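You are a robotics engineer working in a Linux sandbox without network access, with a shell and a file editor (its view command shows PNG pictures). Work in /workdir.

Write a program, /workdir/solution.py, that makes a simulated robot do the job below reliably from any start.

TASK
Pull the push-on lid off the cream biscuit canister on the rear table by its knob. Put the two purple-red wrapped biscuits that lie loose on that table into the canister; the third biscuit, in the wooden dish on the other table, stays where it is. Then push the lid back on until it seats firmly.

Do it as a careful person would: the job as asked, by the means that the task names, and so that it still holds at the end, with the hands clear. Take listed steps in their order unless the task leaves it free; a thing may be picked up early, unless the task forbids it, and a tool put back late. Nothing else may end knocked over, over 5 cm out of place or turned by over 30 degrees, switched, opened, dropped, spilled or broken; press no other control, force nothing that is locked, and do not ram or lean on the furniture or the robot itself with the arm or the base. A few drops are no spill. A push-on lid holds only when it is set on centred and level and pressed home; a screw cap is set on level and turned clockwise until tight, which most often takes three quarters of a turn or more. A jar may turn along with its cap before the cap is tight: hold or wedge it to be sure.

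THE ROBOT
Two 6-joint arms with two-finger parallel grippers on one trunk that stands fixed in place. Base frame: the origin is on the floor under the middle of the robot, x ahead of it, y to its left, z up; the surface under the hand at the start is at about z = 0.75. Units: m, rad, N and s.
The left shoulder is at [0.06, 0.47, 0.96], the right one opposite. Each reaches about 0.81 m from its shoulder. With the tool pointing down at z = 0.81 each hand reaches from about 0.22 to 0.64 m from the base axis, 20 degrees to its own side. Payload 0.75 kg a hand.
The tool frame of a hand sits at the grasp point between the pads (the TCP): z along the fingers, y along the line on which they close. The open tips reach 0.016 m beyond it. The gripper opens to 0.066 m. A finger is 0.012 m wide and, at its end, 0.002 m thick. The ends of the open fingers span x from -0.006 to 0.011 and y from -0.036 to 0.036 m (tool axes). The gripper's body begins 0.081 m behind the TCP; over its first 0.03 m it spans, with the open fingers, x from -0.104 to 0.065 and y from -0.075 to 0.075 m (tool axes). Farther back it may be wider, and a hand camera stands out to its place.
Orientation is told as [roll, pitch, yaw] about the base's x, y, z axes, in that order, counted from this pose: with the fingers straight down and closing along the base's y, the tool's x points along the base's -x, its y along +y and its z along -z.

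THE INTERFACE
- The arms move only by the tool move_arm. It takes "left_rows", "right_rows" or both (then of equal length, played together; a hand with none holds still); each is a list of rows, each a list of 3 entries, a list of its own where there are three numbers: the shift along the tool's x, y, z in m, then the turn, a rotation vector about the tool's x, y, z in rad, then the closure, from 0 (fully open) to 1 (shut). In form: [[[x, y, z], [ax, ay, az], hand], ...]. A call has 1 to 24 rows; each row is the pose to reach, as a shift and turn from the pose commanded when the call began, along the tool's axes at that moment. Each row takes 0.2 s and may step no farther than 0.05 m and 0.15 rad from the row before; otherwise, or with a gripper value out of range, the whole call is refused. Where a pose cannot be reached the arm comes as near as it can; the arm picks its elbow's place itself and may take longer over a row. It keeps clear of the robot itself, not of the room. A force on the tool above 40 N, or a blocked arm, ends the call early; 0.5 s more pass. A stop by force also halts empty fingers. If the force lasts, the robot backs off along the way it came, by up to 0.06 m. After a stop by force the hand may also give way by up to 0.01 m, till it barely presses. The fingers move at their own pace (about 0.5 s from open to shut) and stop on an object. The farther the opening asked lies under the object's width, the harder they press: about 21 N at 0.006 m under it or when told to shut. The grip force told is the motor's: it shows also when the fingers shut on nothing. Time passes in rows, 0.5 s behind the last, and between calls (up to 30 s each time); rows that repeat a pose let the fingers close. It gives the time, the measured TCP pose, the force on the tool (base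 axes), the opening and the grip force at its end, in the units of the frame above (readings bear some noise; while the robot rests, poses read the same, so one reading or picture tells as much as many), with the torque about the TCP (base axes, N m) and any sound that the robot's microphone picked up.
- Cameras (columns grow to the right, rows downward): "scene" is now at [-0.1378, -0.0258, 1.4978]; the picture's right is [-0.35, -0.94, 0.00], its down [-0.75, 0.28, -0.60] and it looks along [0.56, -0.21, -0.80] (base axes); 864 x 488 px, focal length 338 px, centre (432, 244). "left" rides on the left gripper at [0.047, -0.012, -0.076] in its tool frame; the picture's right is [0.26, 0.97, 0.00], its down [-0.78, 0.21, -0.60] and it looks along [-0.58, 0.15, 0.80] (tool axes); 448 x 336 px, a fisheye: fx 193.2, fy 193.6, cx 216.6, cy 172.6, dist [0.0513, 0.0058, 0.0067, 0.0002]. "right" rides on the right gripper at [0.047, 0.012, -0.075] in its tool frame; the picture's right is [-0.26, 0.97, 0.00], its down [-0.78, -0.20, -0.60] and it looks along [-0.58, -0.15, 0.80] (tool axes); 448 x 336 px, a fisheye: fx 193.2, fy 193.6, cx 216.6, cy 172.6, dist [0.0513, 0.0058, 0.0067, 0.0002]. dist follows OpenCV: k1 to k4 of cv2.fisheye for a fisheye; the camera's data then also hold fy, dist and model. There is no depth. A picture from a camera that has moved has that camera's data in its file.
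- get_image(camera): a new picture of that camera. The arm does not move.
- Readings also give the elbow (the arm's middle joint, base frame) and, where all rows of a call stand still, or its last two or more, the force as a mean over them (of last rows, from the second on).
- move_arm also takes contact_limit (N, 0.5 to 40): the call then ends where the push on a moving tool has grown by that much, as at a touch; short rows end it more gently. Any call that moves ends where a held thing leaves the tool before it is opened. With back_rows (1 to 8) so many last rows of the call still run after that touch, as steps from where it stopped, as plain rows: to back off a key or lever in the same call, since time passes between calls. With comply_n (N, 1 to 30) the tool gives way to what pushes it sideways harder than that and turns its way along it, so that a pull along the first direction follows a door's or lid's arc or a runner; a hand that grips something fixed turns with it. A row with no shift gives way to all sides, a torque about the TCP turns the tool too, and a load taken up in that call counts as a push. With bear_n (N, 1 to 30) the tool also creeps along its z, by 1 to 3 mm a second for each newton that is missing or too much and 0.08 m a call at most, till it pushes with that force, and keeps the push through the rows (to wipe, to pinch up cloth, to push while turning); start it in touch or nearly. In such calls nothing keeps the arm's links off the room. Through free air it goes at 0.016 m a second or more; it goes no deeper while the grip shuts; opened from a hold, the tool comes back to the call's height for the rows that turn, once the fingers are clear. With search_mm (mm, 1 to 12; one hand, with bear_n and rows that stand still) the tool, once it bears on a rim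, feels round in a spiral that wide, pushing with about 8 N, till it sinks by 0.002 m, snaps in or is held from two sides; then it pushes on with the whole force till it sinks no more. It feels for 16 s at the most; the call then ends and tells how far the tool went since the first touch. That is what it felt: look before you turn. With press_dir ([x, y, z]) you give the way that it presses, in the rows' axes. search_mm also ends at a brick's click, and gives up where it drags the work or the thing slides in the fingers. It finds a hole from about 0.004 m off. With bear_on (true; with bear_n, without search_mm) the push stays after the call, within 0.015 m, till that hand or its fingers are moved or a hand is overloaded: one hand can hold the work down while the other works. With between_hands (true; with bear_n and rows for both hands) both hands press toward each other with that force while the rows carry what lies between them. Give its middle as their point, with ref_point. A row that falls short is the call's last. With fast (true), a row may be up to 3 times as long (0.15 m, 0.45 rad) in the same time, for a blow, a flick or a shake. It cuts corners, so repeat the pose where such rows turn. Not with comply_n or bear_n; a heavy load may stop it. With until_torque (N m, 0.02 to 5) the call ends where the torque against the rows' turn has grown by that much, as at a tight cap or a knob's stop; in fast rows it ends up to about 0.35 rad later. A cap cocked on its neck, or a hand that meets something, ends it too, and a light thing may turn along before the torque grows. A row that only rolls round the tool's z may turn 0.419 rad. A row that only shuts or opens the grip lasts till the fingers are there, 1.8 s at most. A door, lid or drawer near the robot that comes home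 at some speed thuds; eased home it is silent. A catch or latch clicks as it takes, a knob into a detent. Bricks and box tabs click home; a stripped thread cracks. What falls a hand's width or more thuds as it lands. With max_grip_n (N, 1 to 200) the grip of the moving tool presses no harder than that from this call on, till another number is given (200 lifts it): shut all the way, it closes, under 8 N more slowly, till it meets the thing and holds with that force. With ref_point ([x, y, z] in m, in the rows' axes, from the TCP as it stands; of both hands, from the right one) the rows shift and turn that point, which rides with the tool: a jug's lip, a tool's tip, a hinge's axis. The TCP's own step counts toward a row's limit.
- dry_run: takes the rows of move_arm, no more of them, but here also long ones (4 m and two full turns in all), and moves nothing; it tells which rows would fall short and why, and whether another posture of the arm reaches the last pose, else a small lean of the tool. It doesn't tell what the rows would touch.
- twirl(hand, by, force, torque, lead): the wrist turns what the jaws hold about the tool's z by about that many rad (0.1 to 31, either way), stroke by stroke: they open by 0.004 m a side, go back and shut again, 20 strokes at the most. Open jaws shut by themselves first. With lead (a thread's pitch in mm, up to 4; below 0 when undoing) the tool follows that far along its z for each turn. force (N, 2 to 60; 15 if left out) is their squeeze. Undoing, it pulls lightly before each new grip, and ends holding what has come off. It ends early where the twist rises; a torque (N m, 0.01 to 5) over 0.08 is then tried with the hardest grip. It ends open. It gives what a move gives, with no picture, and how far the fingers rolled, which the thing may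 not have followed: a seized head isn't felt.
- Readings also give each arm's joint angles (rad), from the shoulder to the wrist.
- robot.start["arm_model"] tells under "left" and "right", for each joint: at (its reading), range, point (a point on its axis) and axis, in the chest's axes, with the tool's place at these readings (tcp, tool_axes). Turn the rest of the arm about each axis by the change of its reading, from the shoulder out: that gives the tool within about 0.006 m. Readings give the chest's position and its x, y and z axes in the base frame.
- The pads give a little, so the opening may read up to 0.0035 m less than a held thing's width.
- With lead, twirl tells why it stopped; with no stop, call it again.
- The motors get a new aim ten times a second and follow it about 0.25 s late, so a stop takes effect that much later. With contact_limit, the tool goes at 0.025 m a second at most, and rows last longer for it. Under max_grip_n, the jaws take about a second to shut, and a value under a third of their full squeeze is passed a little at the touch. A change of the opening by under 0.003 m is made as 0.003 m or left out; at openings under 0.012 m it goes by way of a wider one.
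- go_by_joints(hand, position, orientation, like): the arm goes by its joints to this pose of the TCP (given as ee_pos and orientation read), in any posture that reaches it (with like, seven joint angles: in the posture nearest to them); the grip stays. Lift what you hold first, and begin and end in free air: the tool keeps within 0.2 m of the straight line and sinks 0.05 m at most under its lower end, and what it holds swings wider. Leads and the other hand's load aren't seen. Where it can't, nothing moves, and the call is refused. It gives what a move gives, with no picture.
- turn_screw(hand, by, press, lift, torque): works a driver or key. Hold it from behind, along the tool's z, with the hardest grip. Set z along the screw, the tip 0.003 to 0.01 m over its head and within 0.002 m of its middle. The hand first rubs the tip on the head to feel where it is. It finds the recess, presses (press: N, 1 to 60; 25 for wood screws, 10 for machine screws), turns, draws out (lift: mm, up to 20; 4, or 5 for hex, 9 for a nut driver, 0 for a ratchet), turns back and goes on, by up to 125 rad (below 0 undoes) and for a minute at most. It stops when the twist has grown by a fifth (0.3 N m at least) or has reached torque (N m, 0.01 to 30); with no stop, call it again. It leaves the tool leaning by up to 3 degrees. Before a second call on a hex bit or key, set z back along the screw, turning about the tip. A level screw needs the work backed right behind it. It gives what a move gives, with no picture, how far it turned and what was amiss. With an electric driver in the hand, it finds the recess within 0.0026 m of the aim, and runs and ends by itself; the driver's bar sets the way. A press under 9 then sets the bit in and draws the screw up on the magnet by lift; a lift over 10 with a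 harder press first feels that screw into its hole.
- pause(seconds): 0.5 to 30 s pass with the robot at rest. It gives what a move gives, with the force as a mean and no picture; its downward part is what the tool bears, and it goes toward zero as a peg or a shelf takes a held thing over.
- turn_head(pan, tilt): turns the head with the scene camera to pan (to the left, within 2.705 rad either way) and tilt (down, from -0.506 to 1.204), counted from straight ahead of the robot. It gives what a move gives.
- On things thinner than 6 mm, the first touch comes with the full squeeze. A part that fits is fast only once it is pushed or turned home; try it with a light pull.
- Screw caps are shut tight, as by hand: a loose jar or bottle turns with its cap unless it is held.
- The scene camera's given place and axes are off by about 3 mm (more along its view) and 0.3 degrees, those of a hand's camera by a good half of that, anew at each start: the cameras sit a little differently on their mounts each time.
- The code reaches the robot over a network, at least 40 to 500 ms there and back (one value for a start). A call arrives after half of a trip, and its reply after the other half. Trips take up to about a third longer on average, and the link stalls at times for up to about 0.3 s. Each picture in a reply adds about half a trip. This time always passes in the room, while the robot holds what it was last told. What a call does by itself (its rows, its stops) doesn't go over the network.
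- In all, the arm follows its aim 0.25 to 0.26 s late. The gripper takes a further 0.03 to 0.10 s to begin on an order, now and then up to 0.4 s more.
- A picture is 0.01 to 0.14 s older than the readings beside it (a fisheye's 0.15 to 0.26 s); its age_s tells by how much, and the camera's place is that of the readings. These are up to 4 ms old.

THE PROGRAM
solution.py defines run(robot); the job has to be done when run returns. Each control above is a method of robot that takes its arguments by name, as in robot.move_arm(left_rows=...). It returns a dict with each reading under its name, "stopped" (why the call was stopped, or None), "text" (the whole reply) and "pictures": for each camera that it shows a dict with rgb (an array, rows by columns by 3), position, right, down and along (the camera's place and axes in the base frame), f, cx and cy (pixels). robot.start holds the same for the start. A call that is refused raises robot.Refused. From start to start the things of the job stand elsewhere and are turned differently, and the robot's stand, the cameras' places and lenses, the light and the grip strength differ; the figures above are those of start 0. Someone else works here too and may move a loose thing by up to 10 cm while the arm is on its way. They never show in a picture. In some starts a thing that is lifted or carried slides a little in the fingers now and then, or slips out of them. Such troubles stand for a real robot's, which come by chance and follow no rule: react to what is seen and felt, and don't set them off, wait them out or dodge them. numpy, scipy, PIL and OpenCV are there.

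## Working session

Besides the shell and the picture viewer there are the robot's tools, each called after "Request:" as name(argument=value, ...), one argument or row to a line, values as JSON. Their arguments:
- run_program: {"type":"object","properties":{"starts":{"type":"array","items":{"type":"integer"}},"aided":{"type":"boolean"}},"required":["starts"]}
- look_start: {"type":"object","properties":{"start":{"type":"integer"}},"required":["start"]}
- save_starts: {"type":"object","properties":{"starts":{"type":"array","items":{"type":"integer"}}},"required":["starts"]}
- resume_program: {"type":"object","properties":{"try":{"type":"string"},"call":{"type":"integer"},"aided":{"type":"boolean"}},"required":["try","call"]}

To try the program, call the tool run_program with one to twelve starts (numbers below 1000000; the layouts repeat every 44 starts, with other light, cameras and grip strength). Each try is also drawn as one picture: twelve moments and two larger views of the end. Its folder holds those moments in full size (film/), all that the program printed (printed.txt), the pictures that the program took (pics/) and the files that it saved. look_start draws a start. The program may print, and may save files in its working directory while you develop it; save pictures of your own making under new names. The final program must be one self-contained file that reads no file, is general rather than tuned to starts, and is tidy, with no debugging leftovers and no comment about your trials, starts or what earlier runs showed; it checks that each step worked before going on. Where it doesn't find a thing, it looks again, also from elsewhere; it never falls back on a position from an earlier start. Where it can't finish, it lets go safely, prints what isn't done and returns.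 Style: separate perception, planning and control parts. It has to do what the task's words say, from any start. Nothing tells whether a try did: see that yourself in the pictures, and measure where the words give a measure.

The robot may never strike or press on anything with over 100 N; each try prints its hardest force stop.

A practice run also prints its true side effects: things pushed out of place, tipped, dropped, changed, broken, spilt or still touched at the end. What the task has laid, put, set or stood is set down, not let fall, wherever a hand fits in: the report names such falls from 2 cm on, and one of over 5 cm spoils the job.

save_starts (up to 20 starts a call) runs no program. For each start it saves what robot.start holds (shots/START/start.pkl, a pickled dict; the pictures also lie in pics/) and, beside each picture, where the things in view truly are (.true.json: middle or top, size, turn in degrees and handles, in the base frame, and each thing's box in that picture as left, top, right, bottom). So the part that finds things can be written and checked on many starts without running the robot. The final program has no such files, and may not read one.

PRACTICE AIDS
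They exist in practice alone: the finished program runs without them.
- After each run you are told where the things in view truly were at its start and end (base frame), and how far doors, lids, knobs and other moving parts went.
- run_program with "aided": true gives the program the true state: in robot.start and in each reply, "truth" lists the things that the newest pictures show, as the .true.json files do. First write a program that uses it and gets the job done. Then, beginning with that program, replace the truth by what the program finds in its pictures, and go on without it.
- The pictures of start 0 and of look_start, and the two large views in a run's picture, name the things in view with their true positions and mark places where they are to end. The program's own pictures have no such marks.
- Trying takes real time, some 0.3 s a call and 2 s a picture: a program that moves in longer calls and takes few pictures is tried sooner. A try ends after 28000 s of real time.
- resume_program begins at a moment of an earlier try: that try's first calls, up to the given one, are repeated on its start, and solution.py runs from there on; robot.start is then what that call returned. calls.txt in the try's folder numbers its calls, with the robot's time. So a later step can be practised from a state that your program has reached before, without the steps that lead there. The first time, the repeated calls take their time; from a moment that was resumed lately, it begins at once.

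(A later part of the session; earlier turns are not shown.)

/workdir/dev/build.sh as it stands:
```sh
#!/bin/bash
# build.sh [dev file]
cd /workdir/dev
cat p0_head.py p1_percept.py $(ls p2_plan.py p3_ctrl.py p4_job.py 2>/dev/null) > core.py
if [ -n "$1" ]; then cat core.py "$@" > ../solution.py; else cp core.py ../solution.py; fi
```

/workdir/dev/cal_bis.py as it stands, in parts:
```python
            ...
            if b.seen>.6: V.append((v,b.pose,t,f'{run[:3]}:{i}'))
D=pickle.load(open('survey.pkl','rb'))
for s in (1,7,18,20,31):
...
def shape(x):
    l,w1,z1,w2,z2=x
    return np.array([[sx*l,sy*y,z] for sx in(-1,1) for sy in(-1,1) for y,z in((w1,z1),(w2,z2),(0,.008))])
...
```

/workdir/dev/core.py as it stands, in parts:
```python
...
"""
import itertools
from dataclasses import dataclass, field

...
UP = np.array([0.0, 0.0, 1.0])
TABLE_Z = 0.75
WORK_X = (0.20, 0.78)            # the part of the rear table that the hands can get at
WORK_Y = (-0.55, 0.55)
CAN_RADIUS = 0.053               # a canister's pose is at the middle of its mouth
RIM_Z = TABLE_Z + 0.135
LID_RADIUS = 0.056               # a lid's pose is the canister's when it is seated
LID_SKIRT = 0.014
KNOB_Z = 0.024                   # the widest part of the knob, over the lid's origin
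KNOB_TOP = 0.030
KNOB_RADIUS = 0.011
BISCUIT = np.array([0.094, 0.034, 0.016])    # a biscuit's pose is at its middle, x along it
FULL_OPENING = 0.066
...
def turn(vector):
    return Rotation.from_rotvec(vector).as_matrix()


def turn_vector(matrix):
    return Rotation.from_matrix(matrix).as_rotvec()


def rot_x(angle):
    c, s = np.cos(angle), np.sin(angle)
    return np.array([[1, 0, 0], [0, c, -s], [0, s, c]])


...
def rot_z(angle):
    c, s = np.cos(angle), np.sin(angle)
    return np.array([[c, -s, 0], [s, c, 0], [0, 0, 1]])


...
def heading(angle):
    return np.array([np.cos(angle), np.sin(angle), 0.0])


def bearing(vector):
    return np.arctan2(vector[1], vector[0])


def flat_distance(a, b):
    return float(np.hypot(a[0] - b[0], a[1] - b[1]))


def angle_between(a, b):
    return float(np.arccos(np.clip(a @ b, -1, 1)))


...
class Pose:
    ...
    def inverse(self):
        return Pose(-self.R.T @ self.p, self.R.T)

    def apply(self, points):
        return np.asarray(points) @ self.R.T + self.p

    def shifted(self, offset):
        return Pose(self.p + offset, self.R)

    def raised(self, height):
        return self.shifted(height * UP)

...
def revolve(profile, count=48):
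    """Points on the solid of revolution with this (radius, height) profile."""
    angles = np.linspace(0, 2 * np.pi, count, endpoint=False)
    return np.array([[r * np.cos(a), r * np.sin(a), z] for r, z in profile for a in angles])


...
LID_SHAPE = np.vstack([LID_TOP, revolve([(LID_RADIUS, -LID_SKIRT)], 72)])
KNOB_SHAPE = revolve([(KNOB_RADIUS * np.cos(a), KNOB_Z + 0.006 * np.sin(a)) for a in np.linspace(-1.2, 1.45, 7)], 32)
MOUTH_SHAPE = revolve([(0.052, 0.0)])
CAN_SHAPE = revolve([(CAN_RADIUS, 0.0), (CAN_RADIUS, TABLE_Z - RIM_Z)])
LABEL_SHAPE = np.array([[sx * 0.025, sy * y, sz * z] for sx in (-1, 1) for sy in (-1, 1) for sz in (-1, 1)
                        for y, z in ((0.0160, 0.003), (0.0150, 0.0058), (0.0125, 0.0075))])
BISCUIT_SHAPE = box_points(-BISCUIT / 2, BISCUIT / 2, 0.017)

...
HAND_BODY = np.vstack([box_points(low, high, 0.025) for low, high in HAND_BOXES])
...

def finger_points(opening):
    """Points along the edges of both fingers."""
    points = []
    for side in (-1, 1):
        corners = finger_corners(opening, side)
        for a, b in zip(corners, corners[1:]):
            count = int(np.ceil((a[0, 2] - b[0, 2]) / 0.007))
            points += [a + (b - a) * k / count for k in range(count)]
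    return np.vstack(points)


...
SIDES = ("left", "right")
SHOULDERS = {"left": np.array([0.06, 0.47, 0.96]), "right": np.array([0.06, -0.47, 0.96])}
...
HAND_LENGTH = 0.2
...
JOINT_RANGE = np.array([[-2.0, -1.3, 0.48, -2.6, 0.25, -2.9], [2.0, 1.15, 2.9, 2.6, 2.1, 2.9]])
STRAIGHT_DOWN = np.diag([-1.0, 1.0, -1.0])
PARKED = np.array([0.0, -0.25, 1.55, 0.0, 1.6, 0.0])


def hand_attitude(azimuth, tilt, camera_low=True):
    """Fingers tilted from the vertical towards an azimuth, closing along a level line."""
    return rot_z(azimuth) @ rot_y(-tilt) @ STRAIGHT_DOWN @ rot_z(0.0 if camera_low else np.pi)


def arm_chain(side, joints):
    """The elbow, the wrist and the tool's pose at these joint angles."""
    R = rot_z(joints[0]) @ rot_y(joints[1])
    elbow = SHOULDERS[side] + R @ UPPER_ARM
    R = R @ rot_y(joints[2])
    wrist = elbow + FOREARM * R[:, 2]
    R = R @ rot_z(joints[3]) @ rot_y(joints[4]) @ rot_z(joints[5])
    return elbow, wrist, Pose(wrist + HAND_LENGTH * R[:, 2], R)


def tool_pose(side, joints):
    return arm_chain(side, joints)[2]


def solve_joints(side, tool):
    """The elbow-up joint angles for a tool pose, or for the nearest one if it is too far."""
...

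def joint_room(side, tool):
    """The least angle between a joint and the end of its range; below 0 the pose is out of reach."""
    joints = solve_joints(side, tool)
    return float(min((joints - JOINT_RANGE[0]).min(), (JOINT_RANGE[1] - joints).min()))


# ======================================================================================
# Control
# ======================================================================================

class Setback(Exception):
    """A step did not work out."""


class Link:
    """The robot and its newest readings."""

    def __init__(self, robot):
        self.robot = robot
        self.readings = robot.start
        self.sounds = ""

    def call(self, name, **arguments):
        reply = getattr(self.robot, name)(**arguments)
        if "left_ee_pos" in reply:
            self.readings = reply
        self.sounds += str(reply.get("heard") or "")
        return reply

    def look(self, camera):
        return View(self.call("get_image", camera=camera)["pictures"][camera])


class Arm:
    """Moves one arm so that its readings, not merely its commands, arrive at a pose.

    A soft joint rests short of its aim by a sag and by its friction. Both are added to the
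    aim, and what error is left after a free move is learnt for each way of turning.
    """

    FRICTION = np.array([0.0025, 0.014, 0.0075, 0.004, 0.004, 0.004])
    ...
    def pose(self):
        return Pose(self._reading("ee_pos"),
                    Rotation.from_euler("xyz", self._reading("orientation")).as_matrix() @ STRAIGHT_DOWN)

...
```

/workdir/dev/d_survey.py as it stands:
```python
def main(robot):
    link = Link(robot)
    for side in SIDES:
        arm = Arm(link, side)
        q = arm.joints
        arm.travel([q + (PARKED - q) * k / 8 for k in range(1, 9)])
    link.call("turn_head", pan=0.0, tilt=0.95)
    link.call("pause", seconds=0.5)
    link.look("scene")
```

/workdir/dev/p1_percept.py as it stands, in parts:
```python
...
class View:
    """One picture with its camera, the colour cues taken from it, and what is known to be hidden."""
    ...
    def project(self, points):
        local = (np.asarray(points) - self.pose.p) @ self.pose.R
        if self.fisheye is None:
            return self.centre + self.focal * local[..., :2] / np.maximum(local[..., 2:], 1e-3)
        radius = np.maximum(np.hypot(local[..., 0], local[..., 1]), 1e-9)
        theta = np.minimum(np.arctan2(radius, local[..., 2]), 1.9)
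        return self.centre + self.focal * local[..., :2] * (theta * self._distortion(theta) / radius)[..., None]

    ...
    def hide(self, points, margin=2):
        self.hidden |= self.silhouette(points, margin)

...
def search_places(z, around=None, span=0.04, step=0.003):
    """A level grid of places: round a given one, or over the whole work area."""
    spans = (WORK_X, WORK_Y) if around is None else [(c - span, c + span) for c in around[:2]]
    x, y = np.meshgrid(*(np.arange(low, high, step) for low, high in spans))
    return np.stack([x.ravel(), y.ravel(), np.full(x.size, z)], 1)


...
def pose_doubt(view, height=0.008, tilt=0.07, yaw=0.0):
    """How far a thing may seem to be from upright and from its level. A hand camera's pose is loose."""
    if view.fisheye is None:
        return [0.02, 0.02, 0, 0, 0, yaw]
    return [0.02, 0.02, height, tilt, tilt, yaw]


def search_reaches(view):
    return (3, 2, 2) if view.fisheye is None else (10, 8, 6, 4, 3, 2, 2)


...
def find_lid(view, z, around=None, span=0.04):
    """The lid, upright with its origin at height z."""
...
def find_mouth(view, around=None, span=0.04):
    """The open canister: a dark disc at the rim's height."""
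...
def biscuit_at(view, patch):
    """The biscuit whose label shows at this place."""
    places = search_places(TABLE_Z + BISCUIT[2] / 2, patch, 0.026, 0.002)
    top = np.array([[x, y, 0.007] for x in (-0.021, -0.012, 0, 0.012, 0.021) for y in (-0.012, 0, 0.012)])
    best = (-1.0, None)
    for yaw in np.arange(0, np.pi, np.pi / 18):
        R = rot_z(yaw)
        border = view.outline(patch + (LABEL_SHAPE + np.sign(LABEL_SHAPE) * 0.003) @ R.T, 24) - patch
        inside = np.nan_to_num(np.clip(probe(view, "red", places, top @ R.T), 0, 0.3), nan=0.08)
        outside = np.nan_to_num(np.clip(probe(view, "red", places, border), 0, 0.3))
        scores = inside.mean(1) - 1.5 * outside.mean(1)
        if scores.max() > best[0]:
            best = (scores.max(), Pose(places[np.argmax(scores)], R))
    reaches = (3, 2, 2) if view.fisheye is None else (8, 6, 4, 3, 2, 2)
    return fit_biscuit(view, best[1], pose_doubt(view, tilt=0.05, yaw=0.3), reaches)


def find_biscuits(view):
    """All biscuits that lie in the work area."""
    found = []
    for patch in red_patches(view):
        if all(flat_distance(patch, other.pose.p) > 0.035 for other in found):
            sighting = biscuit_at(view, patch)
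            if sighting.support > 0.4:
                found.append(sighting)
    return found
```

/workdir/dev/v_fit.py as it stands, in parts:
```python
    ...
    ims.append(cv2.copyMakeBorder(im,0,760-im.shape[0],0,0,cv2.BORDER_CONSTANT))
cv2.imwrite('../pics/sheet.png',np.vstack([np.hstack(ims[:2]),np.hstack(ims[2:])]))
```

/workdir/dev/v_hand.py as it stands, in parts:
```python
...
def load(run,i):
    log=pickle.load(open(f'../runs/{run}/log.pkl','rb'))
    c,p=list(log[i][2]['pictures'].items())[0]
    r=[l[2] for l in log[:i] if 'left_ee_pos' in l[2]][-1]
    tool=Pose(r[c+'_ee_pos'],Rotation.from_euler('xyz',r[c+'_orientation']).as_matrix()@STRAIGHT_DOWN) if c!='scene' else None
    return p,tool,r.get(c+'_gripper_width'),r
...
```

```bash
cd /workdir/dev
python - <<'E'
s=open('p0_head.py').read()
a=s.index('LABEL_SHAPE = '); b=s.index('BISCUIT_SHAPE')
s=s[:a]+'''LABEL_SHAPE = np.array([[x, side * y, z] for x in (-0.0235, 0.0235) for side in (-1, 1)
                        for y, z in ((0.0165, 0.0014), (0.0147, 0.0073), (0.005, 0.008))])
'''+s[b:]
open('p0_head.py','w').write(s)
s=open('p1_percept.py').read()
s=s.rstrip('\n')+'''


class TableMap:
    """Where the table is bare, and how high whatever else stands on it may be.

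    One picture does not tell heights. A thing can be no higher than the upright line
    that its outline covers, and the crockery of a table is no higher than CLUTTER_HEIGHT.
    """

    CELL = 0.005
    CORNER = np.array([0.0, -0.8])
    CLUTTER_HEIGHT = 0.07

    def __init__(self, view):
        """The view is the head camera's, with the things of the job hidden."""
        cells = self.CORNER + self.CELL * np.stack(np.indices((200, 320)), -1)
        other = self._not_wood(view)
        nearest = ndimage.distance_transform_edt(view.hidden, return_distances=False, return_indices=True)
        other = other[tuple(nearest)]

        def under(mask, height):
            pixels = view.project(np.dstack([cells, np.full(cells.shape[:2], TABLE_Z + height)]))
            return cv2.remap(mask, pixels.astype(np.float32), None, cv2.INTER_NEAREST) > 0

        self.heights = np.linspace(0.01, self.CLUTTER_HEIGHT, 7)
        covered = np.logical_and.accumulate([under(other, h - 0.006) for h in self.heights])
        self.distances = np.array([self._distance_to(layer) for layer in covered])
        inside = ((cells > [WORK_X[0], WORK_Y[0]]) & (cells < [WORK_X[1], WORK_Y[1]])).all(-1)
        self.bareness = self._distance_to(under(other | view.hidden, 0.0) | ~inside)

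    @staticmethod
    def _not_wood(view):
        def departure(cue, scale, offset):
            image = np.clip(view.cues[cue] * scale + offset, 0, 255).astype(np.uint8)
            return (image.astype(float) - cv2.medianBlur(image, 91)) / scale

        other = (np.abs(departure("tint", 300, 80)) > 0.085) | (departure("shade", 60, -200) < -0.6)
        return cv2.morphologyEx(other.astype(np.uint8), cv2.MORPH_CLOSE, np.ones((5, 5), np.uint8))

    def _distance_to(self, mask):
        return ndimage.distance_transform_edt(~mask) * self.CELL if mask.any() else np.ones(mask.shape)

    def _index(self, points):
        index = np.round((points[..., :2] - self.CORNER) / self.CELL).astype(int)
        return tuple(np.moveaxis(np.clip(index, 0, np.array(self.bareness.shape) - 1), -1, 0))

    def bare_radius(self, points):
        """How far round each of these points the table is seen to be bare."""
        return self.bareness[self._index(points)]

    def gap(self, points):
        """The distance from each of these points to the nearest clutter."""
        over = np.maximum(points[:, 2] - TABLE_Z - self.heights[:, None], 0)
        return np.hypot(self.distances[(slice(None), *self._index(points))], over).min(0)


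'''
open('p1_percept.py','w').write(s)
E
./build.sh dwrap.py d_survey.py
cat > t_map.py <<'E'
import pickle,json,time,sys
from core import *
np.set_printoptions(precision=0,suppress=True)
D=pickle.load(open('survey.pkl','rb')); ims=[]
for s in map(int,sys.argv[1].split(',')):
    pic,th=D[s]
    v=View(pic); L=find_lid(v,RIM_Z)
    v.hide(np.vstack([L.pose.apply(CAN_SHAPE),L.pose.apply(LID_SHAPE),L.pose.apply(KNOB_SHAPE)]),2)
    B=find_biscuits(v)
    for b in B: v.hide(b.pose.apply(BISCUIT_SHAPE),3)
    t0=time.time(); M=TableMap(v); 
    h=(M.distances==0).sum(0)*36
    cells=M.CORNER+M.CELL*np.stack(np.indices((200,320)),-1)
    im=cv2.remap(pic['rgb'][:,:,::-1],v.project(np.dstack([cells,np.full((200,320),.75)])).astype(np.float32),None,cv2.INTER_LINEAR)
    im2=im//2; im2[h>0]=cv2.applyColorMap(h.astype(np.uint8),cv2.COLORMAP_JET)[h>0]; im2[M.bareness>.075,1]+=80
    o=np.vstack([im[25:175,40:280][::-1,::-1],im2[25:175,40:280][::-1,::-1]]); o=cv2.resize(o,None,fx=1.5,fy=1.5); cv2.putText(o,str(s),(5,20),0,.7,(0,255,0),2); ims.append(o)
print(time.time()-t0)
cv2.imwrite('../pics/sheet.png',np.vstack([np.hstack(ims[i:i+5]) for i in range(0,len(ims),5)]))
E
python t_map.py 0,1,5,8,10,12,13,17,18,19,21,24,25,28,29
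```

```text
0.07257914543151855
```

View /workdir/pics/sheet.png

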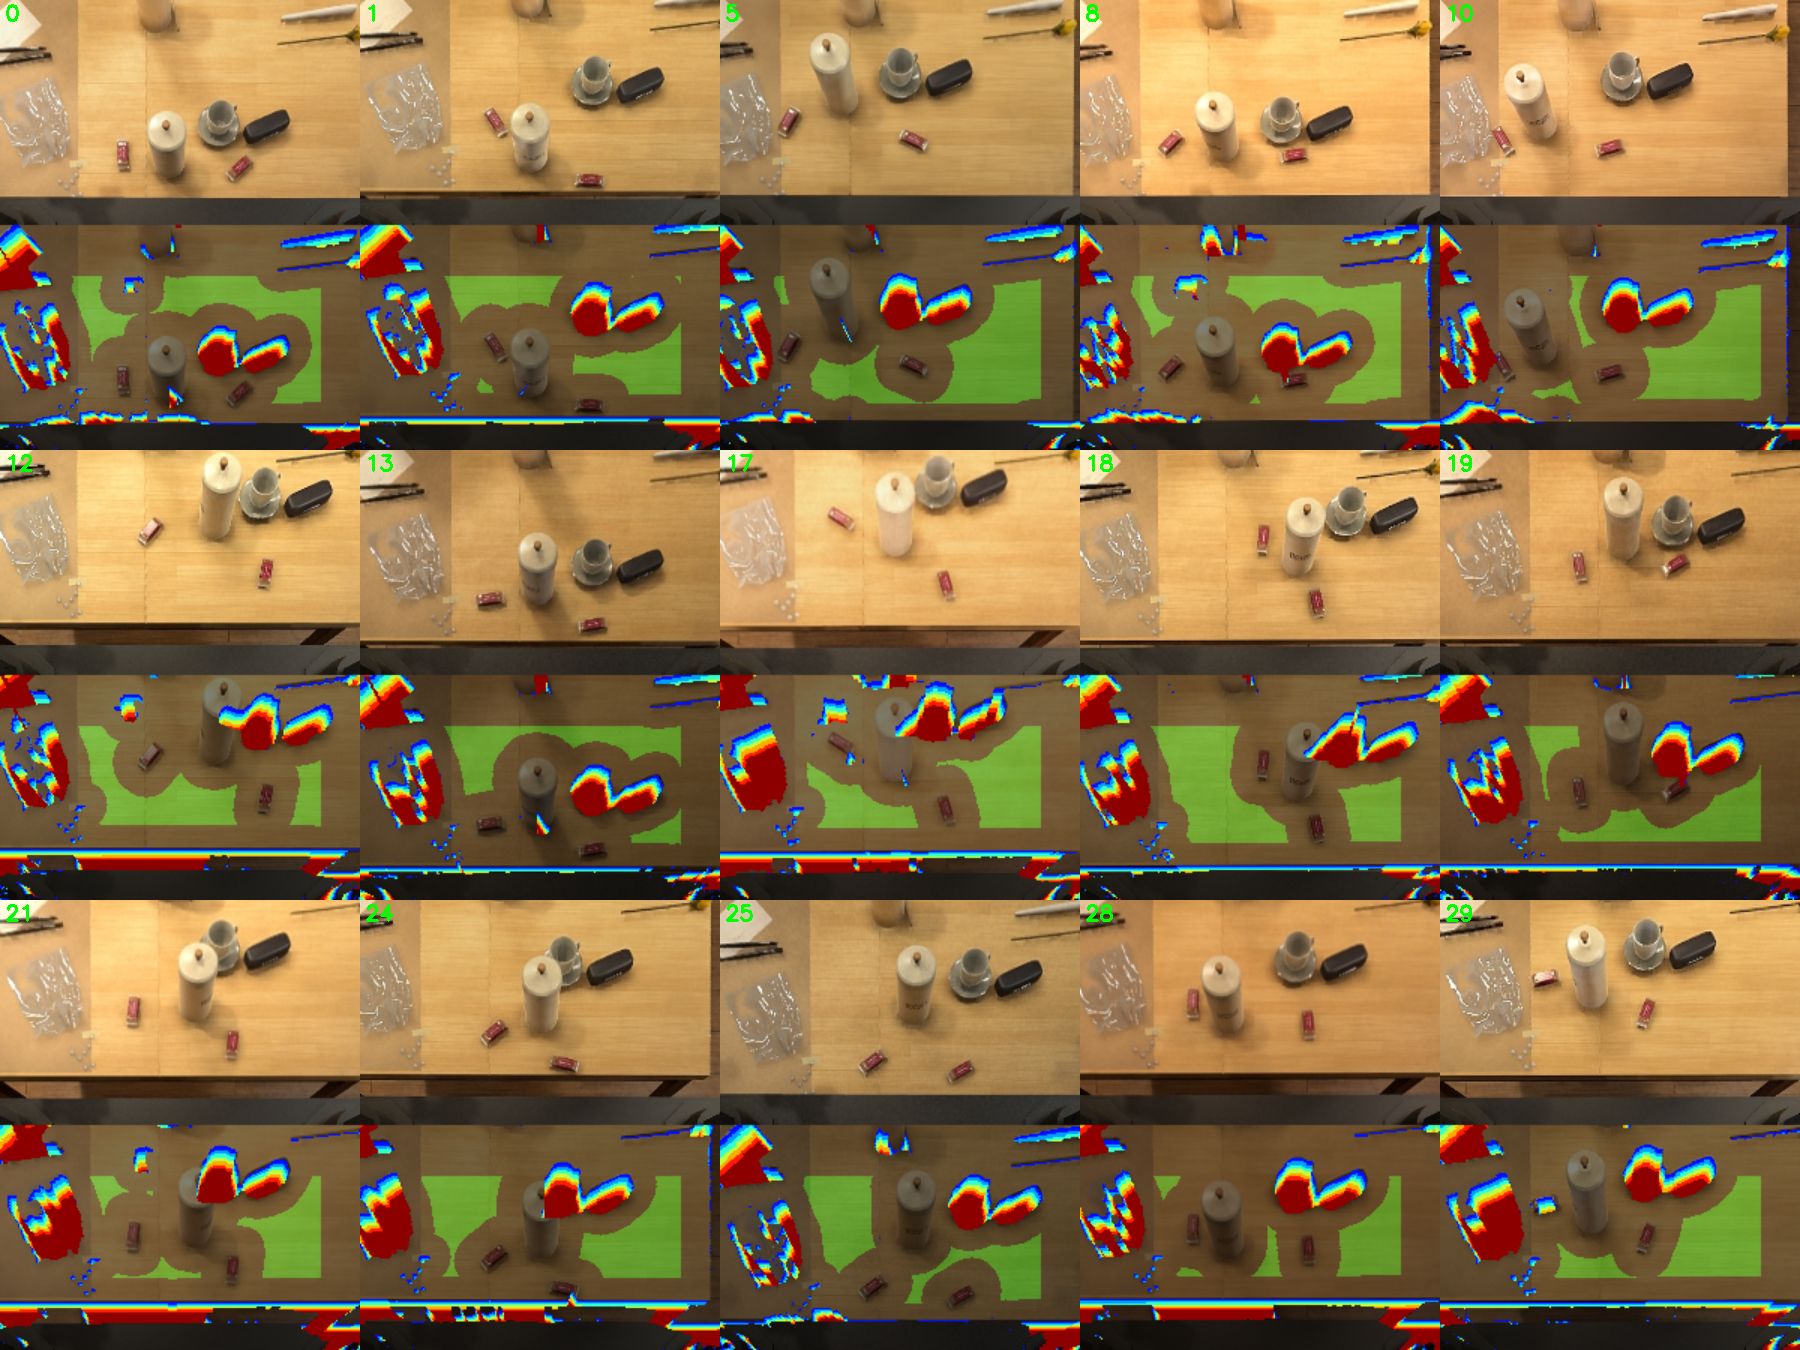

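```bash
cd /workdir/dev
cat > reg_k.py <<'E'
import pickle,glob
from core import *
np.set_printoptions(precision=3,suppress=True,linewidth=150)
def jac(side,q):
    T=tool_pose(side,q); J=[]
    for j in range(6):
        d=q.copy(); d[j]+=1e-5; U=tool_pose(side,d); J.append(np.r_[U.p-T.p,turn_vector(U.R@T.R.T)]/1e-5)
    return np.array(J).T
def pose(r,c): return Pose(r[c+'_ee_pos'],Rotation.from_euler('xyz',r[c+'_orientation']).as_matrix()@STRAIGHT_DOWN)
X=[]
for run in ('005_start0','006_start0','007_start0','008_start0','009_start0','011_start0'):
    log=pickle.load(open(f'../runs/{run}/log.pkl','rb')); cmd={s:pose(log[0][2],s) for s in SIDES}
    if log[0][2]['clock']>0: print('resumed',run); continue
    for n,k,r in log[1:]:
        for s in SIDES:
            if s+'_rows' in k:
                row=k[s+'_rows'][-1]; cmd[s]=cmd[s]@Pose(row[0],turn(row[1]))
                if r['stopped']: cmd[s]=pose(r,s); continue
                q=solve_joints(s,pose(r,s)); lag=solve_joints(s,cmd[s])-q
                tau=jac(s,q).T@np.r_[r[s+'_wrist_force'],r[s+'_ft_torque']]
                e,w,t=arm_chain(s,q); arms=np.diff([SHOULDERS[s],e,w,t.p],axis=0)@heading(q[0])
                X.append((lag,tau,arms))
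L,T,A=(np.array(a) for a in zip(*X)); print(len(L))
for j in range(6):
    M=np.c_[T[:,j],A,np.ones(len(L))]; c=np.linalg.lstsq(M,L[:,j],rcond=None)[0]
    print(j,'K',round(-1/c[0],1),'sag',c[1:],'res',(M@c-L[:,j]).std().round(4),'lag sd',L[:,j].std().round(4),'tau sd',T[:,j].std().round(2))
E
python reg_k.py; python - <<'E'
import pickle
d=pickle.load(open('/workdir/shots/0/start.pkl','rb')); print(d['arm_model']['left'] if isinstance(d['arm_model']['left'],list) else {k:(v if k!='joints' else v[0]) for k,v in d['arm_model']['left'].items()})
E
```

```text
resumed 006_start0
resumed 007_start0
resumed 008_start0
resumed 009_start0
resumed 011_start0
16
0 K 285.2 sag [-0.011 -0.418 -0.059  0.126] res 0.0019 lag sd 0.0028 tau sd 0.29
1 K 491.9 sag [ 0.072 -0.524  0.041  0.134] res 0.0069 lag sd 0.0112 tau sd 2.93
2 K 388.9 sag [ 0.064  0.901 -0.357 -0.276] res 0.0049 lag sd 0.0128 tau sd 4.34
3 K 107.0 sag [ 0.006 -0.223  0.201  0.063] res 0.0013 lag sd 0.0066 tau sd 0.14
4 K -332.0 sag [-0.075  0.304  0.14  -0.079] res 0.0054 lag sd 0.0078 tau sd 2.26
5 K 30.6 sag [-0.006  1.358 -0.192 -0.401] res 0.0034 lag sd 0.0113 tau sd 0.03
{'at': [0.86638, 0.07854, 0.0, 1.29957, 0.00157, 1.77535, 0.86446], 'range': [[-3.05433, 3.05433], [-1.81514, 1.22173], [0.0, 0.0], [0.03491, 3.10669], [-3.05433, 3.05433], [-1.8326, 2.19911], [-3.05433, 3.05433]], 'point': [[0.06, 0.47, -0.0481], [0.06, 0.47, 0.0], [0.06, 0.47, 0.0], [0.1137, 0.4068, 0.2944], [0.2408, 0.2573, 0.3327], [0.3044, 0.1825, 0.3519], [0.3035, 0.1833, 0.2471]], 'axis': [[0.0, 0.0, -1.0], [0.762, 0.6476, 0.0], [0.0, 0.0, 0.0], [0.762, 0.6476, 0.0], [-0.6356, 0.7478, -0.1915], [0.7621, 0.6474, -0.0015], [0.0088, -0.0081, 0.9999]], 'slides': [False, False, False, False, False, False, False], 'tcp': [0.3027, 0.1841, 0.1521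], 'tool_axes': [[-1.0, 0.0013, 0.008], [0.0014, 1.0, 0.0081], [-0.008, 0.0081, -0.9999]]}
```

```bash
cd /workdir/dev
python - <<'E'
s=open('p1_percept.py').read()
a=s.index('class TableMap')
s=s[:a]+'''class TableMap:
    """Where the table is bare, and how high whatever else stands on it may be.

    One picture does not tell heights: a thing is taken to be as high as the upright line
    that its outline covers, up to the height of a cup.
    """

    CELL = 0.005
    CORNER = np.array([0.0, -0.8])
    HEIGHTS = np.linspace(0.01, 0.07, 7)

    def __init__(self, view, behind_canister):
        """The view is the head camera's, with the things of the job hidden."""
        cells = self.CORNER + self.CELL * np.stack(np.indices((200, 320)), -1)
        other = self._not_wood(view) & (1 - view.hidden)
        nearest = ndimage.distance_transform_edt(behind_canister, return_distances=False, return_indices=True)
        other = other[tuple(nearest)]

        def under(mask, height):
            pixels = view.project(np.dstack([cells, np.full(cells.shape[:2], TABLE_Z + height)]))
            return cv2.remap(mask, pixels.astype(np.float32), None, cv2.INTER_NEAREST) > 0

        x, y = cells[:, 0, 0], cells[0, :, 1]
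        off_table = (under(other, 0.0)[:, np.abs(y) < 0.3].mean(1) > 0.6) & (x < 0.4)
        on_table = (x > x[off_table].max(initial=WORK_X[0]) + 0.005)[:, None]
        covered = np.logical_and.accumulate([under(other, h - 0.006) for h in self.HEIGHTS]) & on_table
        self.distances = np.array([self._distance_to(layer) for layer in covered])
        usable = on_table & (x < WORK_X[1])[:, None] & (y > WORK_Y[0]) & (y < WORK_Y[1])
        self.bareness = self._distance_to(under(other | view.hidden, 0.0) | ~usable)

    @staticmethod
    def _not_wood(view):
        tint = np.clip(view.cues["tint"] * 300 + 80, 0, 255).astype(np.uint8)
        odd = np.abs(tint.astype(float) - cv2.medianBlur(tint, 91)) / 300
        other = (odd > 0.09) | (view.cues["tint"] > 0.22) | (view.cues["dark"] > -0.25)
        return cv2.morphologyEx(other.astype(np.uint8), cv2.MORPH_CLOSE, np.ones((5, 5), np.uint8))

    def _distance_to(self, mask):
        return ndimage.distance_transform_edt(~mask) * self.CELL if mask.any() else np.ones(mask.shape)

    def _index(self, points):
        index = np.round((points[..., :2] - self.CORNER) / self.CELL).astype(int)
        return tuple(np.moveaxis(np.clip(index, 0, np.array(self.bareness.shape) - 1), -1, 0))

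    def bare_radius(self, points):
        """How far round each of these points the table is seen to be bare."""
        return self.bareness[self._index(points)]

    def gap(self, points):
        """The distance from each of these points to the nearest clutter."""
        over = np.maximum(points[:, 2] - TABLE_Z - self.HEIGHTS[:, None], 0)
        return np.hypot(self.distances[(slice(None), *self._index(points))], over).min(0)


@dataclass
class World:
    canister: Pose
    is_open: bool
    lid: Pose                    # None if the lid is off and not in sight
    biscuits: list
    table: TableMap


def read_scene(view, known_biscuits=()):
    """What the head camera shows while the arms are parked; None if it does not show the canister."""
    mouth = find_mouth(view)
    lid = None if mouth else find_lid(view, RIM_Z)
    if not (mouth or lid):
        return None
    canister = (mouth or lid).pose
    body = CAN_SHAPE if mouth else np.vstack([CAN_SHAPE, LID_SHAPE, KNOB_SHAPE])
    view.hide(canister.apply(body), 2)
    behind_canister = view.hidden.copy()
    if mouth:
        lid = find_lid(view, TABLE_Z + LID_SKIRT)
        if lid:
            view.hide(lid.pose.apply(np.vstack([LID_SHAPE, KNOB_SHAPE])), 2)
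    biscuits = [sighting.pose for sighting in find_biscuits(view)]
    biscuits += [pose for pose in known_biscuits if all(flat_distance(pose.p, b.p) > 0.05 for b in biscuits)]
    for biscuit in biscuits:
        view.hide(biscuit.apply(BISCUIT_SHAPE), 4)
    return World(canister, bool(mouth), lid and lid.pose, biscuits, TableMap(view, behind_canister))


'''
s=s.replace('''pose_doubt(view, tilt=0.05, yaw=0.3), reaches)''','''pose_doubt(view, tilt=0.05, yaw=0.3), search_reaches(view))''').replace('''    reaches = (3, 2, 2) if view.fisheye is None else (8, 6, 4, 3, 2, 2)
''','')
s=s.replace('''            if sighting.support > 0.4:
                found''','''            if sighting.support > 0.55 and sighting.seen > 0.3:
                found''')
open('p1_percept.py','w').write(s)

s=open('p2_plan.py').read()
a=s.index('def joint_room')
s=s[:a]+'''def joint_room(side, tool):
    """The least angle between a joint and the end of its range; below 0 the pose is out of reach."""
    joints = solve_joints(side, tool)
    return float(min((joints - JOINT_RANGE[0]).min(), (JOINT_RANGE[1] - joints).min()))


def lifted(side, tool, height):
    """The pose that much higher, drawn in towards the shoulder if it would stretch the arm."""
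    tool = tool.raised(height)
    reach = tool.p - HAND_LENGTH * tool.axis - SHOULDERS[side]
    excess = np.hypot(reach[0], reach[1]) - np.sqrt(EASY_REACH ** 2 - reach[2] ** 2)
    return tool.shifted(-np.clip(excess, 0, 0.3 * height) * heading(bearing(reach)))


def lowest(tool, load):
    """The height of the lowest point of the hand and its load (points in the tool frame)."""
    return tool.apply(np.vstack([HAND_BODY, finger_points(FULL_OPENING)[::4], load]))[:, 2].min()


def aloft(side, tool, load=NO_LOAD):
    """The pose over this one at which the hand and its load clear everything on the table."""
    return lifted(side, tool, max(TRAVEL_Z - lowest(tool, load), 0))


def travel_path(side, start, end, load=NO_LOAD):
    """Joint angles from one pose aloft to another, arched so that nothing dips on the way."""
    count = int(np.abs(end - start).max() / 0.12) + 2
    shares = np.arange(1, count + 1) / count
    floor = min(TRAVEL_Z, *(lowest(tool_pose(side, joints), load) for joints in (start, end))) - 0.01
    for arch in np.arange(0, 0.6, 0.04):
        path = start + np.outer(shares, end - start) - np.outer(np.sin(np.pi * shares), [0, arch, 0, 0, 0, 0])
        if all(lowest(tool_pose(side, joints), load) > floor for joints in path):
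            break
    return list(path)


def cylinder_gap(points, centre, radius, top):
    aside = np.hypot(points[:, 0] - centre[0], points[:, 1] - centre[1]) - radius
    return np.hypot(np.maximum(aside, 0), np.maximum(points[:, 2] - top, 0))


def box_gap(points, pose, size):
    return np.linalg.norm(np.maximum(np.abs(pose.inverse().apply(points)) - size / 2, 0), axis=1)


def room_gap(world, points, but=None):
    """The distance from each point to the nearest thing on the table, leaving one out."""
    gaps = [world.table.gap(points), box_gap(points, *BASE_PLATE)]
    if world.canister is not but:
        gaps.append(cylinder_gap(points, world.canister.p, CAN_RADIUS, RIM_Z))
    if world.lid is not None and world.lid is not but:
        gaps.append(cylinder_gap(points, world.lid.p, LID_RADIUS, world.lid.p[2] + 0.010))
        gaps.append(cylinder_gap(points, world.lid.p, KNOB_RADIUS, world.lid.p[2] + KNOB_TOP))
    gaps += [box_gap(points, biscuit, BISCUIT) for biscuit in world.biscuits if biscuit is not but]
    return np.min(gaps, 0)


def stance_cost(world, side, tool, opening, at=None):
    """How awkward it is to come down to this pose at a thing; infinite if it cannot be done."""
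    column = [tool, lifted(side, tool, 0.09), aloft(side, tool)]
    room = min(joint_room(side, pose) for pose in column)
    if room < 0.12 or np.ptp([solve_joints(side, pose) for pose in column], axis=0).max() > 1.2:
        return np.inf
    gap = np.inf
    for pose in column[:2]:
        elbow, wrist, _ = arm_chain(side, solve_joints(side, pose))
        body = pose.apply(HAND_BODY)
        gap = min(gap, room_gap(world, body).min() - 0.008, body[:, 2].min() - TABLE_Z - 0.005,
                  room_gap(world, pose.apply(finger_points(opening)), at).min(),
                  room_gap(world, np.linspace(elbow, wrist, 12)).min() - 0.055)
    if gap < 0.004:
        return np.inf
    return 4 * max(0.35 - room, 0) + 100 * max(0.018 - gap, 0)


@dataclass
class Grasp:
    side: str
    grip: Pose                   # the tool in the frame of the thing
    cost: float


def cheapest(options):
    return min((option for option in options if option.cost < np.inf), key=lambda option: option.cost, default=None)


def knob_grip(side, place, tilt, swerve=0.0):
    """The tool in the frame of a lid that lies here, with the knob between the ends of the pads."""
    R = hand_attitude(bearing(place - SHOULDERS[side]) + swerve, tilt)
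    return Pose(KNOB_Z * UP - R @ KNOB_IN_HAND, R)


def knob_grasp(world, side, place, tilt):
    grasps = []
    for swerve in (0.0, -0.4, 0.4, -0.8, 0.8):
        grip = knob_grip(side, place, tilt, swerve)
        cost = stance_cost(world, side, Pose(place) @ grip, KNOB_OPENING, world.lid)
        grasps.append(Grasp(side, grip, cost + abs(swerve)))
    return cheapest(grasps)


@dataclass
class LidMove:
    fetch: Grasp
    leave: Grasp
    place: np.ndarray
    cost: float


def bare_spots(world, radius, z):
    spots = search_places(z, step=0.03)
    return spots[world.table.bare_radius(spots) >= radius]


def plan_lid_move(world, spots, costs):
    """Which hand takes the lid, how, and to which of these places."""
    moves = []
    for side, tilt in itertools.product(SIDES, KNOB_TILTS):
        fetch = knob_grasp(world, side, world.lid.p, tilt)
        if fetch is None:
            continue
        stretch = np.array([flat_distance(spot, SHOULDERS[side]) for spot in spots])
        costs_here = costs + 10 * np.maximum(stretch - 0.55, 0) + 0.5 * abs(tilt - KNOB_TILTS[0])
        for k in np.argsort(costs_here)[:8]:
            leave = knob_grasp(world, side, spots[k], tilt)
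            if leave:
                moves.append(LidMove(fetch, leave, spots[k], fetch.cost + leave.cost + costs_here[k]))
    return cheapest(moves)


def plan_opening(world):
    """Take the lid off to a bare spot that is out of the way of the hands."""
    spots = bare_spots(world, LID_RADIUS + 0.012, TABLE_Z + LID_SKIRT)
    costs = 30 * np.maximum(LID_RADIUS + 0.035 - world.table.bare_radius(spots), 0)
    for thing in [world.canister] + world.biscuits:
        costs += 8 * np.maximum(0.24 - np.linalg.norm(spots[:, :2] - thing.p[:2], axis=1), 0)
    return plan_lid_move(world, spots, costs)


def plan_closing(world):
    return plan_lid_move(world, [world.canister.p], np.zeros(1))


def biscuit_grip(end, tilt, along=0.027, skew=0.0, lean=0.0):
    """The tool in a biscuit's frame: across it, `along` from its middle, with the tips just over the table."""
    R = rot_z(end + skew) @ rot_x(lean) @ hand_attitude(0.0, tilt)
    tool = Pose(-along * heading(end) - R @ PAD_END, R)
    tips = tool.apply(finger_points(BISCUIT_OPENING))
    return tool.raised(0.0015 - BISCUIT[2] / 2 - tips[:, 2].min())


@functools.lru_cache(maxsize=None)
def deepest_insertion(pick_tilt, tilt):
    """The tool, in the frame of the mouth, that hangs a biscuit as deep as the fingers fit in.

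    The hand is rolled over from the pick, so both tilts add up to stand the biscuit on end.
    """
    load = biscuit_grip(0.0, pick_tilt).inverse().apply(BISCUIT_SHAPE)
    points = np.vstack([load, finger_points(RELEASE_OPENING), HAND_BODY])
    R = hand_attitude(0.0, tilt, camera_low=False)
    for depth in np.arange(0.04, -0.02, -0.002):
        tools = [Pose([ahead, 0, -depth], R) for ahead in np.arange(0, 0.036, 0.002)]
        gaps = []
        for tool in tools:
            placed = tool.apply(points)
            gaps.append(np.hypot(np.hypot(placed[:, 0], placed[:, 1]) - MOUTH_RADIUS, np.maximum(placed[:, 2], 0)).min())
        if max(gaps) > 0.009:
            return tools[int(np.argmax(gaps))]
    return None


def plan_insertion(world, side, pick_tilt):
    """The tool's pose, in the canister's frame, at which a biscuit picked with this tilt is let go."""
    options = []
    radial = bearing(world.canister.p - SHOULDERS[side])
    for tilt, swerve in itertools.product(INSERTION_TILTS, np.arange(-3.0, 3.1, 0.3)):
        deepest = deepest_insertion(pick_tilt, tilt)
        if deepest is not None:
            tool = Pose([0, 0, 0], rot_z(radial + swerve)) @ deepest
            hanging = (world.canister @ tool).raised(0.14)
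            if joint_room(side, hanging) > 0.12:
                cost = stance_cost(world, side, world.canister @ tool, RELEASE_OPENING, world.canister)
                options.append(Grasp(side, tool, cost + 40 * (0.03 + deepest.p[2]) + 0.1 * abs(swerve)))
    return cheapest(options)


@dataclass
class BiscuitMove:
    fetch: Grasp
    insertion: Grasp             # None if the biscuit is only moved to a better place
    place: Pose
    cost: float


class BiscuitPlanner:
    """Brings a biscuit to the canister: at once, or by way of a place where it is better taken."""

    def __init__(self, world):
        self.world = world
        self.insertions = {(side, tilt): plan_insertion(world, side, tilt) for side in SIDES for tilt in PICK_TILTS}

    def direct(self, biscuit, ends=(0.0, np.pi)):
        moves = []
        for ((side, tilt), insertion), end in itertools.product(self.insertions.items(), ends):
            if insertion:
                grip = biscuit_grip(end, tilt)
                cost = stance_cost(self.world, side, biscuit @ grip, BISCUIT_OPENING, biscuit)
                cost += abs(tilt - PICK_TILTS[0])
                moves.append(BiscuitMove(Grasp(side, grip, cost), insertion, None, cost + insertion.cost))
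        return cheapest(moves)

    def _relay_grasps(self, biscuit):
        grasps = []
        for side, end, tilt, (skew, lean) in itertools.product(SIDES, (0.0, np.pi), RELAY_TILTS, RELAY_TWISTS):
            for along in (0.0, 0.022, -0.022):
                grip = biscuit_grip(end, tilt, along, skew, lean)
                cost = stance_cost(self.world, side, biscuit @ grip, BISCUIT_OPENING, biscuit)
                grasps.append(Grasp(side, grip, cost + 3 * abs(skew) + 5 * abs(lean) + 10 * abs(along)))
        return sorted((grasp for grasp in grasps if grasp.cost < np.inf), key=lambda grasp: grasp.cost)

    def _relay_places(self):
        places = []
        spots = bare_spots(self.world, BISCUIT[0] / 2 + 0.015, TABLE_Z + BISCUIT[2] / 2)
        for spot, yaw in itertools.product(spots, np.arange(-1.6, 1.7, 0.8)):
            onward = self.direct(Pose(spot, rot_z(yaw)), ends=(0.0,))
            if onward:
                crowded = 30 * max(0.09 - self.world.table.bare_radius(spot), 0)
                places.append((onward.cost + crowded, Pose(spot, rot_z(yaw))))
        return sorted(places, key=lambda place: place[0])

    def relay(self, biscuit):
        best = None
        for fetch, (onward, place), end in itertools.product(
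                self._relay_grasps(biscuit)[:12], self._relay_places(), (0.0, np.pi)):
            least = fetch.cost + onward + flat_distance(place.p, biscuit.p)
            if best is None or least < best.cost:
                place = place @ Pose([0, 0, 0], rot_z(end))
                cost = least + stance_cost(self.world, fetch.side, place @ fetch.grip, BISCUIT_OPENING, biscuit)
                best = cheapest([move for move in (best, BiscuitMove(fetch, None, place, cost)) if move])
        return best


'''
s=s.replace('''PARKED = np.array([0.0, -0.25, 1.55, 0.0, 1.6, 0.0])
''','''PARKED = np.array([0.0, -0.25, 1.55, 0.0, 1.6, 0.0])
EASY_REACH = 0.575               # from the shoulder to the wrist
TRAVEL_Z = RIM_Z + KNOB_TOP + 0.03
BASE_PLATE = (Pose([0.0, 0.0, 0.733]), np.array([0.36, 1.22, 0.2]))
NO_LOAD = np.zeros((0, 3))

KNOB_OPENING = 0.050
KNOB_IN_HAND = np.array([0.0025, 0.0, 0.008])
KNOB_TILTS = (0.4, 0.6, 0.8, 1.0)
BISCUIT_OPENING = 0.060
RELEASE_OPENING = 0.042
PAD_END = np.array([0.003, 0.0, 0.011])
PICK_TILTS = (0.65, 0.5, 0.8)
INSERTION_TILTS = (0.45, 0.6, 0.75, 0.9, 1.05)
RELAY_TILTS = (0.0, 0.3, 0.55, 0.8)
RELAY_TWISTS = [(skew, lean) for skew in (0.0, -0.3, 0.3, -0.55, 0.55) for lean in (0.0, -0.15, 0.15)]
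''')
open('p2_plan.py','w').write(s)
s=open('p0_head.py').read()
s=s.replace('import itertools\nfrom dataclasses import dataclass, field','import functools\nimport itertools\nfrom dataclasses import dataclass')
s=s.replace('RIM_Z = TABLE_Z','MOUTH_RADIUS = 0.052\nRIM_Z = TABLE_Z').replace('revolve([(0.052, 0.0)])','revolve([(MOUTH_RADIUS, 0.0)], 72)')
s=s.replace('def finger_points(opening):','@functools.lru_cache(maxsize=None)\ndef finger_points(opening):')
open('p0_head.py','w').write(s)
E
./build.sh dwrap.py d_survey.py
cat > t_plan.py <<'E'
import pickle,json,time,sys,dataclasses
from core import *
np.set_printoptions(precision=2,suppress=True)
D=pickle.load(open('survey.pkl','rb'))
def tl(g): return round(np.degrees(angle_between(g.grip.axis,-UP)))
for s in (map(int,sys.argv[1].split(',')) if len(sys.argv)>1 else sorted(D)):
    pic,th=D[s]; t0=time.time()
    tb=[Pose(t['centre'],rot_z(np.radians(t['yaw']))) for t in th if 'wrapped' in t['name'] and t['centre'][0]<.9]
    W=read_scene(View(pic),tb)
    m=plan_opening(W)
    if not m: print(s,'no lid plan'); continue
    o=f'{s} lid {m.fetch.side[0]}{tl(m.fetch)} {m.place[:2]} {m.fetch.cost:.1f}/{m.cost:.1f}'
    W.lid=Pose(m.place); W.is_open=True; P=BiscuitPlanner(W)
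    for b in W.biscuits:
        d=P.direct(b)
        if d: o+=f' | D {d.fetch.side[0]}{tl(d.fetch)} c{d.fetch.cost:.1f} ins {tl(d.insertion)} z{d.insertion.grip.p[2]*1000:.0f} c{d.insertion.cost:.1f}'
        else:
            d=P.relay(b)
            o+=' | NONE' if not d else f' | R {d.fetch.side[0]}{tl(d.fetch)} c{d.fetch.cost:.1f} {d.place.p[:2]} c{d.cost:.1f}'
    print(o,'%.0fs'%(time.time()-t0))
E
python t_plan.py
```

```text
0 lid l23 [0.59 0.26] 0.0/0.3 | D r29 c1.5 ins 26 z-18 c0.5 | D l29 c0.6 ins 26 z-18 c0.5 1s
1 lid l23 [0.62 0.26] 0.0/0.8 | D l29 c2.0 ins 26 z-18 c0.5 | R l0 c0.1 [0.35 0.2 ] c1.3 3s
2 lid l23 [0.59 0.23] 0.0/0.3 | R r0 c0.6 [ 0.44 -0.31] c1.3 | D l37 c0.3 ins 34 z-12 c0.8 2s
3 lid r46 [ 0.44 -0.43] 0.3/1.3 | R r0 c0.0 [ 0.47 -0.19] c2.0 | D l37 c0.0 ins 52 z-2 c1.8 3s
4 lid r34 [ 0.53 -0.4 ] 0.4/1.3 | D r37 c0.1 ins 52 z-2 c1.7 | D l37 c0.0 ins 43 z-8 c1.3 1s
5 lid l23 [0.32 0.17] 0.0/1.3 | R l0 c0.5 [0.38 0.23] c1.3 | D l29 c1.5 ins 26 z-18 c0.5 2s
6 lid r46 [ 0.56 -0.43] 0.6/1.6 | R r0 c0.2 [ 0.47 -0.1 ] c2.9 | R l17 c0.2 [0.32 0.26] c2.5 2s
7 lid l23 [0.59 0.26] 0.0/0.3 | D r37 c0.0 ins 34 z-12 c0.9 | R l0 c0.2 [0.5  0.26] c0.9 3s
8 lid l23 [0.62 0.38] 0.0/0.3 | R r9 c2.0 [ 0.38 -0.37] c4.1 | R l0 c0.0 [0.56 0.32] c0.8 5s
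9 lid r34 [ 0.35 -0.43] 0.1/1.2 | D r37 c0.2 ins 26 z-18 c0.5 | R l19 c2.4 [0.38 0.02] c3.2 2s
10 lid l23 [0.62 0.14] 0.0/2.3 | R l17 c0.3 [0.35 0.17] c1.3 | D l37 c1.1 ins 26 z-18 c0.5 2s
11 lid r34 [ 0.53 -0.43] 0.0/0.9 | D r37 c0.0 ins 43 z-8 c1.1 | D l37 c0.2 ins 26 z-18 c0.5 1s
12 lid r34 [ 0.41 -0.04] 0.0/1.1 | D r46 c0.5 ins 43 z-8 c1.2 | R l32 c0.7 [0.38 0.14] c3.2 2s
13 lid r23 [ 0.62 -0.43] 0.0/0.3 | D r37 c0.0 ins 26 z-18 c0.5 | D l29 c0.8 ins 26 z-18 c0.5 1s
14 lid r23 [ 0.56 -0.46] 0.0/1.2 | D r29 c0.2 ins 26 z-18 c0.5 | D r37 c0.3 ins 26 z-18 c0.5 1s
15 lid l23 [0.59 0.26] 0.0/0.3 | D r37 c0.0 ins 34 z-12 c0.9 | D l37 c0.0 ins 34 z-12 c0.8 1s
16 lid l23 [ 0.35 -0.04] 0.0/1.0 | R l0 c0.0 [0.32 0.05] c1.2 | D l29 c0.3 ins 26 z-18 c0.5 2s
17 lid r46 [ 0.47 -0.43] 0.2/1.2 | R r0 c0.2 [ 0.38 -0.04] c2.3 | R l33 c3.2 [0.47 0.2 ] c5.0 5s
18 lid r23 [ 0.5 -0.4] 0.0/0.8 | D r37 c0.5 ins 26 z-18 c0.5 | NONE 2s
19 lid r34 [ 0.5  -0.43] 0.2/1.1 | D r29 c0.7 ins 52 z-2 c1.8 | D l37 c0.0 ins 52 z-2 c1.6 1s
20 lid r23 [ 0.56 -0.46] 0.0/0.8 | D r37 c0.0 ins 26 z-18 c0.5 | D l46 c0.6 ins 52 z2 c1.7 1s
21 lid r23 [ 0.59 -0.43] 0.0/0.5 | D r37 c0.0 ins 34 z-12 c0.8 | D l29 c0.8 ins 52 z-2 c1.6 1s
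22 lid l23 [0.56 0.23] 0.0/0.3 | R r0 c0.3 [ 0.44 -0.34] c1.0 | R r33 c1.7 [ 0.44 -0.37] c2.7 5s
23 lid r46 [ 0.53 -0.43] 0.2/1.2 | D r46 c0.4 ins 52 z2 c1.7 | D l46 c1.5 ins 26 z-20 c0.5 1s
24 lid l23 [0.62 0.32] 0.1/0.4 | R r0 c0.0 [ 0.44 -0.19] c1.0 | R l17 c0.5 [0.53 0.29] c1.6 6s
25 lid r23 [ 0.47 -0.4 ] 0.0/1.0 | D r37 c0.0 ins 34 z-12 c0.8 | R l0 c0.0 [0.44 0.2 ] c1.8 3s
26 lid r34 [ 0.47 -0.43] 0.0/1.0 | D r37 c0.0 ins 43 z-8 c1.2 | D l37 c0.8 ins 52 z-2 c1.6 1s
27 lid l23 [0.59 0.26] 0.0/0.3 | R r0 c0.0 [ 0.41 -0.31] c0.7 | D l46 c0.6 ins 26 z-20 c0.5 3s
28 lid r46 [ 0.47 -0.43] 0.3/1.3 | D r37 c0.6 ins 60 z6 c2.3 | R l19 c2.4 [0.38 0.26] c3.4 2s
29 lid l23 [0.38 0.14] 0.0/1.2 | R r32 c0.5 [0.38 0.02] c2.1 | R l9 c1.5 [0.38 0.02] c2.9 2s
30 lid l23 [0.62 0.35] 0.0/0.3 | R r0 c0.0 [ 0.35 -0.07] c1.0 | R l0 c0.0 [0.35 0.08] c0.7 5s
31 lid r34 [ 0.56 -0.43] 0.2/1.1 | D r37 c0.0 ins 52 z-2 c1.8 | R l0 c0.2 [0.35 0.17] c0.9 3s
```

```bash
cd /workdir/dev
cat > /tmp/d.py <<'E'
import pickle,sys
sys.path.insert(0,'.')
from core import *
np.set_printoptions(precision=3,suppress=True)
D=pickle.load(open('survey.pkl','rb')); pic,th=D[18]
W=read_scene(View(pic)); m=plan_opening(W); W.lid=Pose(m.place); P=BiscuitPlanner(W)
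b=W.biscuits[1]; print(b.p,b.yaw)
G=P._relay_grasps(b); print(len(G),[(g.side,round(g.cost,1)) for g in G[:8]])
PL=P._relay_places(); print(len(PL),[(round(c,1),p.p[:2],round(p.yaw,1)) for c,p in PL[:8]])
for sk in (0,.3,-.3,.55,-.55):
  for end in (0,np.pi):
    T=b@biscuit_grip(end,.8,.022,sk,0); 
    print(sk,end,[round(joint_room('left',x),2) for x in (T,lifted('left',T,.09),aloft('left',T))],room_gap(W,T.apply(HAND_BODY)).min().round(3),room_gap(W,T.apply(finger_points(.06)),b).min().round(3),T.apply(HAND_BODY)[:,2].min().round(3))
E
python /tmp/d.py
```

```text
[ 0.575 -0.013  0.758] 3.018486231961848
0 []
163 [(np.float64(0.5), array([ 0.41, -0.46]), np.float64(1.6)), (np.float64(0.5), array([ 0.44, -0.46]), np.float64(1.6)), (np.float64(0.5), array([ 0.47, -0.46]), np.float64(1.6)), (np.float64(0.5), array([ 0.5 , -0.46]), np.float64(1.6)), (np.float64(0.5), array([ 0.38, -0.43]), np.float64(1.6)), (np.float64(0.5), array([ 0.41, -0.43]), np.float64(-0.8)), (np.float64(0.5), array([ 0.38, -0.4 ]), np.float64(1.6)), (np.float64(0.5), array([ 0.41, -0.4 ]), np.float64(-0.8))]
0 0 [-0.28, -0.28, -0.29] 0.068 0.059 0.776
0 3.141592653589793 [-0.02, 0.16, 0.32] 0.0 0.004 0.776
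0.3 0 [-0.29, -0.28, -0.28] 0.065 0.065 0.776
0.3 3.141592653589793 [-0.31, 0.08, 0.32] 0.0 0.0 0.776
-0.3 0 [-0.28, -0.28, -0.39] 0.052 0.053 0.776
-0.3 3.141592653589793 [0.1, 0.26, 0.37] 0.014 0.021 0.776
0.55 0 [-0.29, -0.28, -0.28] 0.064 0.072 0.776
0.55 3.141592653589793 [-0.3, -0.28, -0.28] 0.0 0.0 0.776
-0.55 0 [-0.28, -0.32, -0.43] 0.031 0.039 0.776
-0.55 3.141592653589793 [-0.02, 0.14, 0.36] 0.035 0.034 0.776
```

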